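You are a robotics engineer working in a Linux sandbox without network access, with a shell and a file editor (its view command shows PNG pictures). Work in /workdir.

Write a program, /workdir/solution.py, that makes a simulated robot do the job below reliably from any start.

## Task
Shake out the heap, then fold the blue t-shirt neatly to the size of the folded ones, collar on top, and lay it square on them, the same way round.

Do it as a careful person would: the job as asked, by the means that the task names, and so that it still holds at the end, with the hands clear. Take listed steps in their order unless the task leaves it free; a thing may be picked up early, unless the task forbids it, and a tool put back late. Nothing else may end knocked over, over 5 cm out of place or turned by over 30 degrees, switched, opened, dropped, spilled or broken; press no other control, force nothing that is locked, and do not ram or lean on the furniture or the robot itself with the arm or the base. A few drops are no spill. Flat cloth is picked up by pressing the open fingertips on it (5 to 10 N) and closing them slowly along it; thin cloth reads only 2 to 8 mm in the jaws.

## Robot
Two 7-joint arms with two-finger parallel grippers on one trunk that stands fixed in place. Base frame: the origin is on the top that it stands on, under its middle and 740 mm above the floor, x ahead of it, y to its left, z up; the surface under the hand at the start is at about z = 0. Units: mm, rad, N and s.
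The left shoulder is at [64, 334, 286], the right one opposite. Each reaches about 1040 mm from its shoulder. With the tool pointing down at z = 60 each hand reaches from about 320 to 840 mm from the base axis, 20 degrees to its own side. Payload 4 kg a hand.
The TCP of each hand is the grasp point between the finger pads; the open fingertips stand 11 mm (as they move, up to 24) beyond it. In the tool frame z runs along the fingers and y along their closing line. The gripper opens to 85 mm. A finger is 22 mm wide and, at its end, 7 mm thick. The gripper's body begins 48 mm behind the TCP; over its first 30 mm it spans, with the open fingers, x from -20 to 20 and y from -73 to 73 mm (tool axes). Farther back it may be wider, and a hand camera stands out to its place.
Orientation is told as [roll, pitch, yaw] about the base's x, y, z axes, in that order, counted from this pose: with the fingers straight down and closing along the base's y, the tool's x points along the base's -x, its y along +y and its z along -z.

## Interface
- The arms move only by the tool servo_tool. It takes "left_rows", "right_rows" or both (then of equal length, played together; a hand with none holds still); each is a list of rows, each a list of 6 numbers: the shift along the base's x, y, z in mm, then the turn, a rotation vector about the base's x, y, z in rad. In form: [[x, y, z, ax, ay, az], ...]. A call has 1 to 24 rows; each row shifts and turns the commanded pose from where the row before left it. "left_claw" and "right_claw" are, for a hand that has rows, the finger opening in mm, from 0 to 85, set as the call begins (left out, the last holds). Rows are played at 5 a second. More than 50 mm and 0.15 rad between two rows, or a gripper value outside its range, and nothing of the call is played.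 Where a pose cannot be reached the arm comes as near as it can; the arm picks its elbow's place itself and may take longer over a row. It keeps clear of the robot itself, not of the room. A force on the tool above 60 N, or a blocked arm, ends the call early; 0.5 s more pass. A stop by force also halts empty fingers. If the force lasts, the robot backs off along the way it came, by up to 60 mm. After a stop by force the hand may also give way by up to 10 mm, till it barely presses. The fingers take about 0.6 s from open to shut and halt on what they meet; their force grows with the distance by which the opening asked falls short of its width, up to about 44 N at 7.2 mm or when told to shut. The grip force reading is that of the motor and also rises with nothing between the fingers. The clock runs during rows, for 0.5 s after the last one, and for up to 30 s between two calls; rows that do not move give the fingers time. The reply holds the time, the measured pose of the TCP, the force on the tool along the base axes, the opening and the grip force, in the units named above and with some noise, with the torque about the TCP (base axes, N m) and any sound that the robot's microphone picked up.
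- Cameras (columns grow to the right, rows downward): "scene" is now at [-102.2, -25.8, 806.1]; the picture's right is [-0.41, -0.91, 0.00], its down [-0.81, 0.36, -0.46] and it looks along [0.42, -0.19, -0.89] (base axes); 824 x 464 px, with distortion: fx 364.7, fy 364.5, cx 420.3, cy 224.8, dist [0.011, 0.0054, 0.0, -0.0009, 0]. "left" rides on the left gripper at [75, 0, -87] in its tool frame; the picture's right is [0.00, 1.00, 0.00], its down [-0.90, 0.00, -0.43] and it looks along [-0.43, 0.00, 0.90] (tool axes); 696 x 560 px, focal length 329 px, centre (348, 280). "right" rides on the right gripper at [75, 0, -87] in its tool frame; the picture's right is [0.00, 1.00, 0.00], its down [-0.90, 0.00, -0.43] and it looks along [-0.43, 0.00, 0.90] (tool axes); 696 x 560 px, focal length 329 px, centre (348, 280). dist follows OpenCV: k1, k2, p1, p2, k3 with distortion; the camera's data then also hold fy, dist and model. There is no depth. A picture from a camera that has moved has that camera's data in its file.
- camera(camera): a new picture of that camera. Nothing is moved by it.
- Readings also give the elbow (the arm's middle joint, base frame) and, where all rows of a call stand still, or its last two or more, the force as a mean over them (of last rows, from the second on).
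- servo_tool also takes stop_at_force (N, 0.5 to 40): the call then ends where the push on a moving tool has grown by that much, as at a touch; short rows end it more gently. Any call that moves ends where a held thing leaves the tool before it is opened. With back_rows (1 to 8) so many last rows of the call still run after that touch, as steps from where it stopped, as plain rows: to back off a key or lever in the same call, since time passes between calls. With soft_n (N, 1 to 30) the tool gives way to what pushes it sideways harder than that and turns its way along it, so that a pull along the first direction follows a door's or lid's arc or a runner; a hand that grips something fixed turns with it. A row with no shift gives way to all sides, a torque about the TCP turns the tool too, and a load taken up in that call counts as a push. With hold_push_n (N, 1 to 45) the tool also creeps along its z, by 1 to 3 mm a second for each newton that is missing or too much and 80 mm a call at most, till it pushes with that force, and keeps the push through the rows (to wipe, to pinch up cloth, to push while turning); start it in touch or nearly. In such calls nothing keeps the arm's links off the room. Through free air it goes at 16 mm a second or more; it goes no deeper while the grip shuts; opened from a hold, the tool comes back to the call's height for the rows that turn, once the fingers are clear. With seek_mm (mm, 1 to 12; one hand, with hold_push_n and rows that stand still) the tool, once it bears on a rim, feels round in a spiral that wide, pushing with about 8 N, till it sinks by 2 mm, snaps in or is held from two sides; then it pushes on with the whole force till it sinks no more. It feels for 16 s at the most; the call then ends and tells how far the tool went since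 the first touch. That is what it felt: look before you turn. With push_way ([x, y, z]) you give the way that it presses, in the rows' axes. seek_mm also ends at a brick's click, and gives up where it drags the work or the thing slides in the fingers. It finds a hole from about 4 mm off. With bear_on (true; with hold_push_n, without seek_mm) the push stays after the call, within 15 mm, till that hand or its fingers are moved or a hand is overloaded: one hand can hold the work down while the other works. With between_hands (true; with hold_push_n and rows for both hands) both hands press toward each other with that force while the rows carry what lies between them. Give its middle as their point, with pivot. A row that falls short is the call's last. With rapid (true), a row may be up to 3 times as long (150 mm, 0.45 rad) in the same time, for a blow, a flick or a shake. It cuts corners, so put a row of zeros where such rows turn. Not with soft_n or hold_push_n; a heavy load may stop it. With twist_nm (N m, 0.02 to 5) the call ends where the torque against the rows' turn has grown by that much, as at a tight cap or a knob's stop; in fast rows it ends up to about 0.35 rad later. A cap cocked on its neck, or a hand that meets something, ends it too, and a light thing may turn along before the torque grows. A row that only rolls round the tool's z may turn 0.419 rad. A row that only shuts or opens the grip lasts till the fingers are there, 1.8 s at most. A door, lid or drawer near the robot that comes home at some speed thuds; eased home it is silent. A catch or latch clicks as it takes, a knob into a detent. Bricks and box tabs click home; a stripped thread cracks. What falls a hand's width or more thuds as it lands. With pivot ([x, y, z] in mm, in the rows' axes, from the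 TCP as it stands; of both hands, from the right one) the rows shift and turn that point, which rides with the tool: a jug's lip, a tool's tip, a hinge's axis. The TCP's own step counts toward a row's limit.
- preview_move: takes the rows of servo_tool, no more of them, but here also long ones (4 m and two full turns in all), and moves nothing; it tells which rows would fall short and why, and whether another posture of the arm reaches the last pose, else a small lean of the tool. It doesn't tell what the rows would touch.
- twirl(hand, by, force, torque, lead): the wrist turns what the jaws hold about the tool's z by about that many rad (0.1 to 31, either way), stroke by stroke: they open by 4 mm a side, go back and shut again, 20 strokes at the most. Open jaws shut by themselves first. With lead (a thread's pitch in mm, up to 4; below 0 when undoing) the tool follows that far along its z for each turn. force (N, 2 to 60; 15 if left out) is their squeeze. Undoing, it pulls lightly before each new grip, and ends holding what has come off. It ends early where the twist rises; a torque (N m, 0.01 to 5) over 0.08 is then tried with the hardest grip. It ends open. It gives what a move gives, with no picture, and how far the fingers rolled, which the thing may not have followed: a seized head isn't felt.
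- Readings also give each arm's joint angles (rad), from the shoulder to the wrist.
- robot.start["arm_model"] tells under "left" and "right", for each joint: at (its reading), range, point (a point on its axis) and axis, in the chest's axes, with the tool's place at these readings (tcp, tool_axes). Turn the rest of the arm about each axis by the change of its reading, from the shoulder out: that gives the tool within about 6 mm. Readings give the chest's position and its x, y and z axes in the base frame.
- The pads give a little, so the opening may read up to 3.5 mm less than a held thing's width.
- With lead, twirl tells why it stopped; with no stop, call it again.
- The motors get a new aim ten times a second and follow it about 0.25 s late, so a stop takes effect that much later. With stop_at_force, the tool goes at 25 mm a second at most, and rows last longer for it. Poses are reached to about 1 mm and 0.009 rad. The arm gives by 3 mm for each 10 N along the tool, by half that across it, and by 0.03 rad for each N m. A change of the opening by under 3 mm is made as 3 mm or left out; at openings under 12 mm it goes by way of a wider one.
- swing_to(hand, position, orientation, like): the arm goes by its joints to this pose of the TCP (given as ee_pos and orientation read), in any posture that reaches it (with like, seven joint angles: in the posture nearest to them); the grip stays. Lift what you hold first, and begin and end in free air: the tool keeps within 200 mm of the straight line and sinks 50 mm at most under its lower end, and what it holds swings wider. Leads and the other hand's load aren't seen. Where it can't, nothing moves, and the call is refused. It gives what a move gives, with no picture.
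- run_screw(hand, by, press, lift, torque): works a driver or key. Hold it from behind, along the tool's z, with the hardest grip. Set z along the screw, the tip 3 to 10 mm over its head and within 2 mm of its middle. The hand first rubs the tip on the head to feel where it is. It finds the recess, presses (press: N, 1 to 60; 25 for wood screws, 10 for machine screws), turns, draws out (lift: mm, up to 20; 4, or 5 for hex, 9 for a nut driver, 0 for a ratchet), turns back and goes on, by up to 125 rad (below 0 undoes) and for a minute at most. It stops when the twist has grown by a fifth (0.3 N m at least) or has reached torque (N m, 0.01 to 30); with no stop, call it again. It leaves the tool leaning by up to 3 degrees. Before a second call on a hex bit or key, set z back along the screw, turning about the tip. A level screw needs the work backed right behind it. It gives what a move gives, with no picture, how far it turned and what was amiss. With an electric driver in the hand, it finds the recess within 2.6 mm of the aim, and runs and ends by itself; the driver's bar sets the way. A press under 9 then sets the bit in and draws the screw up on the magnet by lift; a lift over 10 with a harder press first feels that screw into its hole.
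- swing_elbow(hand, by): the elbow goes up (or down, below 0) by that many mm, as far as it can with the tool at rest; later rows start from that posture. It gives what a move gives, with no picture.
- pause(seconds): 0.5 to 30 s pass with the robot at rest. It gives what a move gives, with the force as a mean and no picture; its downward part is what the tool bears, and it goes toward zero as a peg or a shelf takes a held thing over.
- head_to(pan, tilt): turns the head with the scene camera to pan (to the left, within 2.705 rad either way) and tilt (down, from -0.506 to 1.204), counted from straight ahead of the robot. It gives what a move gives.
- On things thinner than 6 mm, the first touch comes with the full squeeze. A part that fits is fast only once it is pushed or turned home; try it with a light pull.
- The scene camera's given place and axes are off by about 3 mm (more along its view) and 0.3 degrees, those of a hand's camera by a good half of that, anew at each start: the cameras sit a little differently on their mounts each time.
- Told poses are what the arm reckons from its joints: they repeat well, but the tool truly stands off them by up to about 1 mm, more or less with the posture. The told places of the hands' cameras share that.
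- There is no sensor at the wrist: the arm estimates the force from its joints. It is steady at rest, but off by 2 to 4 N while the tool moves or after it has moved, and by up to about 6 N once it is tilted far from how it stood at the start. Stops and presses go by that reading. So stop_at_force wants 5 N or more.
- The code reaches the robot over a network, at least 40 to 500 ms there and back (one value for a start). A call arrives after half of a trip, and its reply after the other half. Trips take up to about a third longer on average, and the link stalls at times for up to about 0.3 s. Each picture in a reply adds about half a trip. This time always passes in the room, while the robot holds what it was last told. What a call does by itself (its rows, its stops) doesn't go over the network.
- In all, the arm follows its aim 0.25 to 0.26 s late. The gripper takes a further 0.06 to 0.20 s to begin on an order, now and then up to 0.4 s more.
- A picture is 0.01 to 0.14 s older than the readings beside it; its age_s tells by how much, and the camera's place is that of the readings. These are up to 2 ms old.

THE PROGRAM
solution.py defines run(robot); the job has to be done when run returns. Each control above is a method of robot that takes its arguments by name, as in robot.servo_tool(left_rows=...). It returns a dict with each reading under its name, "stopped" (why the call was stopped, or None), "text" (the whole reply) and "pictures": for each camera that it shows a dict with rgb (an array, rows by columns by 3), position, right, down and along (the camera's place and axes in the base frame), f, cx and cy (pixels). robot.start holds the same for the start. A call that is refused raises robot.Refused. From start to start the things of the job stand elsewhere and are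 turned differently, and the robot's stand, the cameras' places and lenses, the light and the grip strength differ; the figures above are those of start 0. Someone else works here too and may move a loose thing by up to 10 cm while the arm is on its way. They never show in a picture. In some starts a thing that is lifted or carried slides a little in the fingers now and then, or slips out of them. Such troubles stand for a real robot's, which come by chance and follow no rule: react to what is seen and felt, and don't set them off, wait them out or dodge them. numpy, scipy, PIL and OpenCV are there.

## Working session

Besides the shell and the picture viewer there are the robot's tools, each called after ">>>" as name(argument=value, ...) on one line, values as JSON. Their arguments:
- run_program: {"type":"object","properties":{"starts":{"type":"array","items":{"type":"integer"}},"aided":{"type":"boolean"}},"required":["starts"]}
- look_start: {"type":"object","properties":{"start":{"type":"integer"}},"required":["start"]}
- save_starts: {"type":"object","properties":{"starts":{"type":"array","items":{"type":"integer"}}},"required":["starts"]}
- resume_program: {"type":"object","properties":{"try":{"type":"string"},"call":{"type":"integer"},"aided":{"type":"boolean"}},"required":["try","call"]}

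Start 0 reads:
time_s: 0.0
left_ee_pos: [456.8, -53.1, 369.2]
left_orientation: [0.0, 0.0, 0.0]
left_ft_force: [0.0, 0.0, 0.0]
left_torque: [0.0, 0.0, 0.0]
left_opening: 85.0
left_grip_force: 0.1
left_joint angles: [0.824, 0.607, 0.14, 0.815, -0.08, 1.724, 2.421]
left_elbow: [228.0, 157.2, 630.9]
right_ee_pos: [366.9, -454.2, 339.6]
right_orientation: [0.0, 0.0, 0.0]
right_ft_force: [0.0, 0.0, 0.0]
right_torque: [0.0, 0.0, 0.0]
right_opening: 85.0
right_grip_force: 0.1
right_joint angles: [-0.017, 0.045, 0.394, 1.71, -0.017, 1.389, -2.728]
right_elbow: [81.1, -335.9, 706.0]
chest position: [0.1, -0.0, 285.8]
chest axes: [[1.0, -0.0002, 0.0], [0.0002, 1.0, 0.0], [0.0, 0.0, 1.0]]
head pan, tilt: [-0.419, 1.096]
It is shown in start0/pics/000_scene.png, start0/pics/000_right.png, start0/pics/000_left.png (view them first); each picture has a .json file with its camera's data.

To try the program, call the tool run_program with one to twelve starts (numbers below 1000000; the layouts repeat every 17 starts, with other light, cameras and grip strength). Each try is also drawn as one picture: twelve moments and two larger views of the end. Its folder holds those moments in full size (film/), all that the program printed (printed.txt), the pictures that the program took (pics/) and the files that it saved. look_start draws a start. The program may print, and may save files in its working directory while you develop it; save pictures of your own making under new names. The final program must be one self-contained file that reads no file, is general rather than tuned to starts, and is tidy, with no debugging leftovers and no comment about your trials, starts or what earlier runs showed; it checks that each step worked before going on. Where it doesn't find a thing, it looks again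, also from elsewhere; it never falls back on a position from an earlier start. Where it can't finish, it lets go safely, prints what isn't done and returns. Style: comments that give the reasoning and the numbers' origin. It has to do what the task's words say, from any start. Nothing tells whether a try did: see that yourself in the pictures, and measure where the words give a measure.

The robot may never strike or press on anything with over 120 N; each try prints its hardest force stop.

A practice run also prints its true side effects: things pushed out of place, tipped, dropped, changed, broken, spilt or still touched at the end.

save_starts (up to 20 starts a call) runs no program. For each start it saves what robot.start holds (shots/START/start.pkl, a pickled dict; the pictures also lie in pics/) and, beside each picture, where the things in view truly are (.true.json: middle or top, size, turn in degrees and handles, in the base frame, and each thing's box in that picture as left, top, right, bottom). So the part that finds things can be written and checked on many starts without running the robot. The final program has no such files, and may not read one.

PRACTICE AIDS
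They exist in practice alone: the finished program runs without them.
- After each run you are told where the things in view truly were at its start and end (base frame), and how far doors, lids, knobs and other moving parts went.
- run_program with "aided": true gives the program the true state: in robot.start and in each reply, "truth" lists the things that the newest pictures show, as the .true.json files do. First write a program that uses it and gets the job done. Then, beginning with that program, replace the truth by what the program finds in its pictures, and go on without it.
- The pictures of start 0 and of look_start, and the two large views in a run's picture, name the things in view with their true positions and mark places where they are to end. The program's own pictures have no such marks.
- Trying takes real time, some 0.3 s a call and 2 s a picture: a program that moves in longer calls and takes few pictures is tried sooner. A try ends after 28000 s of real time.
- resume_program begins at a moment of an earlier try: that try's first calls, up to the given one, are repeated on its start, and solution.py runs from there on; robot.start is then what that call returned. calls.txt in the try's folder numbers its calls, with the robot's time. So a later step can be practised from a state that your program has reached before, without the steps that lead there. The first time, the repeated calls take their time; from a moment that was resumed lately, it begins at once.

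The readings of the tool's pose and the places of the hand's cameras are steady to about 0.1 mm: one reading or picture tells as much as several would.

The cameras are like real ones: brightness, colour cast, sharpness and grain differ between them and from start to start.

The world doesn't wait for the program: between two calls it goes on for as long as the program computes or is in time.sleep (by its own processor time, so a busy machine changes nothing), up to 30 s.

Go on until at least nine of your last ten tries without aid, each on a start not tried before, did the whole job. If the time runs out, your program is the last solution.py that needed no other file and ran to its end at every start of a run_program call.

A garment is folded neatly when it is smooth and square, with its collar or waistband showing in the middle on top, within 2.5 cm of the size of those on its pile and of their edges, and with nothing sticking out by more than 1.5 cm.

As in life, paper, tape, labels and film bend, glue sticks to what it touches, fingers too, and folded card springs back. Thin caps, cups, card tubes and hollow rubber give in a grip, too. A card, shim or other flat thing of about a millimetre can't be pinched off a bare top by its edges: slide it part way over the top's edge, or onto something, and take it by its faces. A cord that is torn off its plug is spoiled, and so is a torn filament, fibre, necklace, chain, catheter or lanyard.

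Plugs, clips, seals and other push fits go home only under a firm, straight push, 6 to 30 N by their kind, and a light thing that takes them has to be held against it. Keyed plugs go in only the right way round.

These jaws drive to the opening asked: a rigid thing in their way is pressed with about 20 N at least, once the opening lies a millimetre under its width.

```bash
cd /workdir; ls -laR . | head -50; cat start0/pics/*.json; nproc; free -g; python3 -c "import numpy, scipy, cv2, PIL; print(numpy.__version__, scipy.__version__, cv2.__version__, PIL.__version__)"; pip list 2>/dev/null
```

```text
.:
total 16
drwxr-xr-x  4 agent agent 4096 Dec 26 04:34 .
drwxr-xr-x 22 root  root  4096 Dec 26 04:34 ..
drwxr-xr-x  2 agent agent 4096 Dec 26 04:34 pics
drwxr-xr-x  3 agent agent 4096 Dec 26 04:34 start0

./pics:
total 8
drwxr-xr-x 2 agent agent 4096 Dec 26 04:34 .
drwxr-xr-x 4 agent agent 4096 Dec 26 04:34 ..

./start0:
total 12
drwxr-xr-x 3 agent agent 4096 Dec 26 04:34 .
drwxr-xr-x 4 agent agent 4096 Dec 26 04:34 ..
drwxr-xr-x 2 agent agent 4096 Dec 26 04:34 pics

./start0/pics:
total 1404
drwxr-xr-x 2 agent agent   4096 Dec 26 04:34 .
drwxr-xr-x 3 agent agent   4096 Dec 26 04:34 ..
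-rw-r--r-- 1 agent agent    187 Jan  1  1970 000_left.json
-rw-r--r-- 1 agent agent 444225 Jan  1  1970 000_left.png
-rw-r--r-- 1 agent agent    189 Jan  1  1970 000_right.json
-rw-r--r-- 1 agent agent 437112 Jan  1  1970 000_right.png
-rw-r--r-- 1 agent agent    271 Jan  1  1970 000_scene.json
-rw-r--r-- 1 agent agent 530269 Jan  1  1970 000_scene.png
{"position": [382.6, -53.1, 456.1], "right": [0.0001, 1.0, 0.0008], "down": [0.9029, -0.0004, 0.43], "along": [0.43, 0.0006, -0.9029], "f": 328.8, "cx": 348.0, "cy": 280.0, "age_s": 0.04}{"position": [290.8, -454.6, 426.7], "right": [-0.0, 1.0, 0.0016], "down": [0.903, -0.0007, 0.4296], "along": [0.4296, 0.0015, -0.903], "f": 328.8, "cx": 348.0, "cy": 280.0, "age_s": 0.025}{"position": [-102.2, -25.8, 806.1], "right": [-0.4076, -0.9132, 0.0], "down": [-0.8122, 0.3625, -0.4571], "along": [0.4174, -0.1863, -0.8894], "f": 364.7, "cx": 420.3, "cy": 224.8, "fy": 364.5, "dist": [0.011, 0.0054, 0.0, -0.0009, 0], "model": "radial", "age_s": 0.044}2
               total        used        free      shared  buff/cache   available
Mem:               3           0           3           0           0           3
Swap:              0           0           0
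2.3.5 1.16.1 4.12.0 12.3.0
```

View /workdir/start0/pics/000_scene.png

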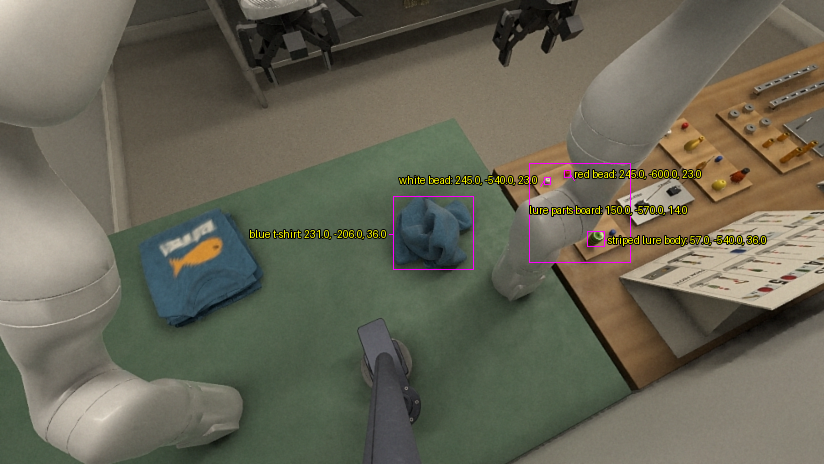

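View /workdir/start0/pics/000_right.png

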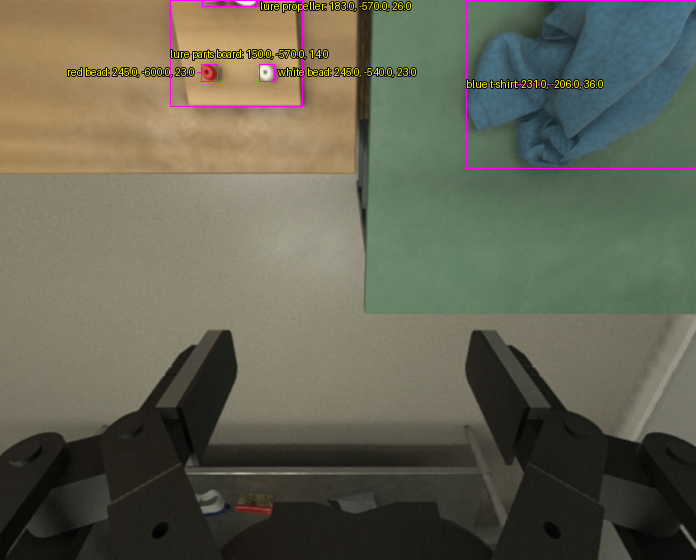

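View /workdir/start0/pics/000_left.png

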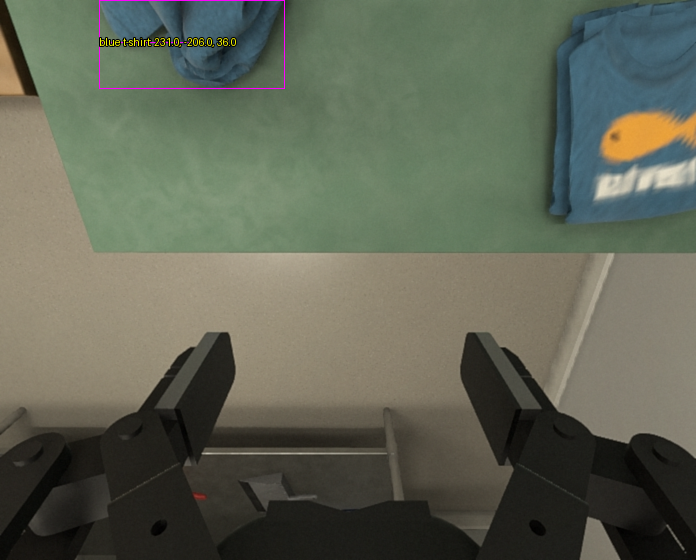

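>>> save_starts(starts=[0,1,2,3,4,5,6,7,8,9,10,11,12,13,14,15,16])

```text
shots/0: start.pkl, pics/000_scene.true.json, pics/000_right.true.json, pics/000_left.true.json
shots/1: start.pkl, pics/000_scene.true.json, pics/000_right.true.json, pics/000_left.true.json
shots/2: start.pkl, pics/000_scene.true.json, pics/000_right.true.json, pics/000_left.true.json
shots/3: start.pkl, pics/000_scene.true.json, pics/000_right.true.json, pics/000_left.true.json
shots/4: start.pkl, pics/000_scene.true.json, pics/000_right.true.json, pics/000_left.true.json
shots/5: start.pkl, pics/000_scene.true.json, pics/000_right.true.json, pics/000_left.true.json
shots/6: start.pkl, pics/000_scene.true.json, pics/000_right.true.json, pics/000_left.true.json
shots/7: start.pkl, pics/000_scene.true.json, pics/000_right.true.json, pics/000_left.true.json
shots/8: start.pkl, pics/000_scene.true.json, pics/000_right.true.json, pics/000_left.true.json
shots/9: start.pkl, pics/000_scene.true.json, pics/000_right.true.json, pics/000_left.true.json
shots/10: start.pkl, pics/000_scene.true.json, pics/000_right.true.json, pics/000_left.true.json
shots/11: start.pkl, pics/000_scene.true.json, pics/000_right.true.json, pics/000_left.true.json
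shots/12: start.pkl, pics/000_scene.true.json, pics/000_right.true.json, pics/000_left.true.json
shots/13: start.pkl, pics/000_scene.true.json, pics/000_right.true.json, pics/000_left.true.json
shots/14: start.pkl, pics/000_scene.true.json, pics/000_right.true.json, pics/000_left.true.json
shots/15: start.pkl, pics/000_scene.true.json, pics/000_right.true.json, pics/000_left.true.json
shots/16: start.pkl, pics/000_scene.true.json, pics/000_right.true.json, pics/000_left.true.json
```

```bash
cd /workdir; ls shots/0 shots/0/pics; cat shots/0/pics/000_scene.true.json; echo; python3 -c "
import pickle
s=pickle.load(open('shots/0/start.pkl','rb'))
for k,v in s.items():
    if k=='pictures':
        for c,p in v.items(): print(c,{a:(b if a!='rgb' else b.shape) for a,b in p.items()})
    else: print(k,repr(v))
"
python3 -c "
import pickle,cv2,numpy as np,json
ims=[]
for i in range(17):
    s=pickle.load(open(f'shots/{i}/start.pkl','rb'))
    im=s['pictures']['scene']['rgb'][:,:,::-1].copy()
    cv2.putText(im,str(i),(10,30),0,1,(0,0,255),2)
    ims.append(cv2.resize(im,(824,464)))
    t=json.load(open(f'shots/{i}/pics/000_scene.true.json'))
    print(i,s['left_ee_pos'],s['right_ee_pos'],s.get('head pan, tilt'),s['chest position'], s['pictures']['scene']['position'], s['pictures']['scene']['rgb'].shape)
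ims.append(ims[0]*0)
for k in range(3):
    a=ims[6*k:6*k+6]
    cv2.imwrite(f'/tmp/m{k}.png',np.vstack([np.hstack(a[2*j:2*j+2]) for j in range(3)]))
"
```

```text
shots/0:
pics
start.pkl

shots/0/pics:
000_left.json
000_left.png
000_left.true.json
000_right.json
000_right.png
000_right.true.json
000_scene.json
000_scene.png
000_scene.true.json
{"time_s": 0.0, "things": [{"name": "blue t-shirt", "centre": [231.0, -206.0, 36.0], "corners": [[341.0, -209.0, 2.0], [203.0, -99.0, 8.0], [142.0, -247.0, 10.0], [273.0, -320.0, 5.0]], "top_z": 127.0, "own_corners": [[226.0, -132.0, 1.0], [256.0, -178.0, 2.0], [241.0, -306.0, 1.0], [162.0, -161.0, 5.0]], "lies_open": 0.17, "neck": [223.0, -239.0, 52.0], "box": [393, 196, 473, 269]}, {"name": "white bead", "centre": [245.0, -540.0, 23.0], "size": [15.0, 13.0, 14.0], "yaw": 90.0, "tilt": 0, "foot_top_z": [16.0, 30.0], "box": [544, 177, 550, 184]}, {"name": "red bead", "centre": [245.0, -600.0, 23.0], "size": [15.0, 13.0, 14.0], "yaw": 90.0, "tilt": 0, "foot_top_z": [16.0, 30.0], "box": [564, 170, 570, 177]}, {"name": "lure propeller", "centre": [183.0, -570.0, 26.0], "size": [54.0, 12.0, 12.0], "yaw": 90.0, "tilt": 0, "foot_top_z": [20.0, 32.0]}, {"name": "lure parts board", "centre": [150.0, -570.0, 14.0], "size": [125.0, 250.0, 28.0], "yaw": 90.0, "tilt": 0, "foot_top_z": [0.0, 28.0], "box": [529, 163, 630, 262]}, {"name": "striped lure body", "centre": [57.0, -540.0, 36.0], "size": [26.0, 26.0, 48.0], "yaw": 90.0, "tilt": 0, "foot_top_z": [12.0, 60.0], "box": [587, 231, 604, 246]}]}
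stopped None
text 'time_s: 0.0\nleft_ee_pos: [456.8, -53.1, 369.2]\nleft_orientation: [0.0, 0.0, 0.0]\nleft_ft_force: [0.0, 0.0, 0.0]\nleft_torque: [0.0, 0.0, 0.0]\nleft_opening: 85.0\nleft_grip_force: 0.1\nleft_joint angles: [0.824, 0.607, 0.14, 0.815, -0.08, 1.724, 2.421]\nleft_elbow: [228.0, 157.2, 630.9]\nright_ee_pos: [366.9, -454.2, 339.6]\nright_orientation: [0.0, 0.0, 0.0]\nright_ft_force: [0.0, 0.0, 0.0]\nright_torque: [0.0, 0.0, 0.0]\nright_opening: 85.0\nright_grip_force: 0.1\nright_joint angles: [-0.017, 0.045, 0.394, 1.71, -0.017, 1.389, -2.728]\nright_elbow: [81.1, -335.9, 706.0]\nchest position: [0.1, -0.0, 285.8]\nchest axes: [[1.0, -0.0002, 0.0], [0.0002, 1.0, 0.0], [0.0, 0.0, 1.0]]\nhead pan, tilt: [-0.419, 1.096]'
time_s 0.0
left_ee_pos [456.8, -53.1, 369.2]
left_orientation [0.0, 0.0, 0.0]
left_ft_force [0.0, 0.0, 0.0]
left_torque [0.0, 0.0, 0.0]
left_opening 85.0
left_grip_force 0.1
left_joint angles [0.824, 0.607, 0.14, 0.815, -0.08, 1.724, 2.421]
left_elbow [228.0, 157.2, 630.9]
right_ee_pos [366.9, -454.2, 339.6]
right_orientation [0.0, 0.0, 0.0]
right_ft_force [0.0, 0.0, 0.0]
right_torque [0.0, 0.0, 0.0]
right_opening 85.0
right_grip_force 0.1
right_joint angles [-0.017, 0.045, 0.394, 1.71, -0.017, 1.389, -2.728]
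right_elbow [81.1, -335.9, 706.0]
chest position [0.1, -0.0, 285.8]
chest axes [[1.0, -0.0002, 0.0], [0.0002, 1.0, 0.0], [0.0, 0.0, 1.0]]
head pan, tilt [-0.419, 1.096]
scene {'position': array([-102.2,  -25.8,  806.1]), 'right': array([-0.4076, -0.9132,  0.    ]), 'down': array([-0.8122,  0.3625, -0.4571]), 'along': array([ 0.4174, -0.1863, -0.8894]), 'f': 364.7, 'cx': 420.3, 'cy': 224.8, 'fy': 364.5, 'dist': array([ 0.011 ,  0.0054,  0.    , -0.0009,  0.    ]), 'model': 'radial', 'age_s': 0.044, 'rgb': (464, 824, 3)}
right {'position': array([ 290.8, -454.6,  426.7]), 'right': array([-0.    ,  1.    ,  0.0016]), 'down': array([ 9.030e-01, -7.000e-04,  4.296e-01]), 'along': array([ 0.4296,  0.0015, -0.903 ]), 'f': 328.8, 'cx': 348.0, 'cy': 280.0, 'age_s': 0.025, 'rgb': (560, 696, 3)}
left {'position': array([382.6, -53.1, 456.1]), 'right': array([1.e-04, 1.e+00, 8.e-04]), 'down': array([ 9.029e-01, -4.000e-04,  4.300e-01]), 'along': array([ 4.300e-01,  6.000e-04, -9.029e-01]), 'f': 328.8, 'cx': 348.0, 'cy': 280.0, 'age_s': 0.04, 'rgb': (560, 696, 3)}
arm_model {'left': {'at': [0.82345, 0.60668, 0.14015, 0.81472, -0.08081, 1.72404, 2.42147], 'range': [[-3.05433, 3.05433], [-2.19911, 2.19911], [-3.05433, 3.05433], [0.03491, 2.53073], [-3.05433, 3.05433], [-2.04204, 2.04204], [-3.05433, 3.05433]], 'point': [[60.0, 330.0, -128.3], [63.9, 333.7, 0.0], [150.2, 250.0, 172.9], [227.6, 157.2, 345.2], [378.2, 16.5, 376.6], [456.8, -52.7, 392.8], [456.7, -52.9, 225.3]], 'axis': [[0.0, 0.0, -1.0], [0.7334, 0.6797, 0.0], [0.3875, -0.4182, 0.8216], [0.6483, 0.7572, 0.0796], [0.7427, -0.6519, 0.1529], [0.6597, 0.7515, -0.0002], [0.0, -0.0003, -1.0]], 'slides': [False, False, False, False, False, False, False], 'tcp': [456.7, -52.9, 83.3], 'tool_axes': [[-1.0, 0.0003, 0.0], [0.0003, 1.0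, -0.0003], [0.0, -0.0003, -1.0]]}, 'right': {'at': [-0.01728, 0.0452, 0.39375, 1.71095, -0.0178, 1.38963, -2.72778], 'range': [[-3.05433, 3.05433], [-2.19911, 2.19911], [-3.05433, 3.05433], [0.03491, 2.53073], [-3.05433, 3.05433], [-2.04204, 2.04204], [-3.05433, 3.05433]], 'point': [[60.0, -330.0, -128.3], [59.9, -335.4, 0.0], [69.3, -341.9, 210.2], [81.4, -336.2, 420.3], [271.6, -412.8, 382.4], [367.0, -454.6, 363.3], [367.0, -454.3, 195.8]], 'axis': [[0.0, 0.0, 1.0], [0.0172, 0.9999, 0.0], [-0.0452, 0.0008, -0.999], [0.3992, 0.9167, -0.0173], [-0.9005, 0.3955, 0.1809], [0.4022, 0.9156, 0.0002], [0.0005, -0.0004, 1.0]], 'slides': [False, False, False, False, False, False, False], 'tcp': [367.0, -454.3, 53.8], 'tool_axes': [[-1.0, 0.0001, 0.0005], [0.0001, 1.0, 0.0004], [-0.0005, 0.0004, -1.0]]}}
0 [456.8, -53.1, 369.2] [366.9, -454.2, 339.6] [-0.419, 1.096] [0.1, -0.0, 285.8] [-102.2  -25.8  806.1] (464, 824, 3)
1 [456.4, -59.2, 369.3] [420.2, -465.9, 275.0] [-0.611, 1.03] [-0.1, -0.1, 285.8] [-104.4  -38.8  810.5] (464, 824, 3)
2 [459.8, -2.4, 369.2] [422.8, -633.8, 317.1] [-0.595, 1.052] [-0.0, -0.1, 285.8] [-105.   -37.2  809. ] (464, 824, 3)
3 [452.3, -82.1, 328.2] [348.9, -521.4, 359.1] [-0.433, 1.056] [-0.1, -0.1, 285.8] [-100.1  -27.7  808.7] (464, 824, 3)
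4 [369.0, -73.9, 328.9] [420.4, -610.9, 279.9] [-0.297, 1.08] [0.0, -0.1, 286.0] [-98.4 -18.9 807.2] (464, 824, 3)
5 [541.0, -48.8, 296.4] [365.7, -476.4, 347.5] [-0.848, 1.164] [-0.0, -0.2, 285.8] [-121.3  -43.9  802. ] (464, 824, 3)
6 [453.8, -74.2, 368.7] [450.2, -512.0, 295.7] [-0.34, 1.101] [0.0, 0.0, 285.8] [-100.6  -21.   805.9] (464, 824, 3)
7 [458.7, -21.8, 369.1] [467.9, -571.9, 270.6] [-1.0, 1.19] [-0.2, -0.1, 285.5] [-129.3  -47.7  800.6] (464, 824, 3)
8 [460.1, -6.6, 369.2] [437.6, -489.4, 360.0] [-0.848, 1.201] [-0.0, -0.0, 285.6] [-123.  -42.  800.] (464, 824, 3)
9 [452.0, -84.3, 259.3] [364.0, -509.2, 365.2] [-0.054, 1.124] [-0.0, -0.1, 285.9] [-98.7  -3.4 804.4] (464, 824, 3)
10 [457.9, -44.3, 369.3] [466.5, -513.7, 305.0] [-0.398, 1.154] [-0.1, -0.0, 285.8] [-105.3  -22.9  802.6] (464, 824, 3)
11 [451.7, -86.1, 300.6] [416.0, -545.9, 277.2] [-0.415, 1.091] [-0.1, -0.0, 285.9] [-101.7  -25.7  806.5] (464, 824, 3)
12 [458.6, -33.5, 368.8] [368.6, -507.4, 342.3] [-0.431, 1.086] [-0.0, 0.0, 285.8] [-101.8  -26.8  806.8] (464, 824, 3)
13 [460.0, -13.7, 364.0] [432.2, -517.7, 315.3] [-0.473, 1.084] [0.1, -0.1, 285.7] [-102.8  -29.3  806.9] (464, 824, 3)
14 [453.3, -75.5, 362.2] [355.9, -516.6, 351.3] [-0.393, 1.101] [0.1, 0.0, 285.8] [-101.9  -24.1  805.8] (464, 824, 3)
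15 [454.1, -72.7, 369.2] [378.3, -557.2, 362.1] [-0.344, 1.096] [-0.0, -0.1, 285.8] [-100.3  -21.3  806.2] (464, 824, 3)
16 [459.4, -16.5, 368.5] [403.9, -561.1, 279.7] [-0.883, 0.976] [0.1, 0.1, 285.7] [-114.9  -54.9  814.3] (464, 824, 3)
```

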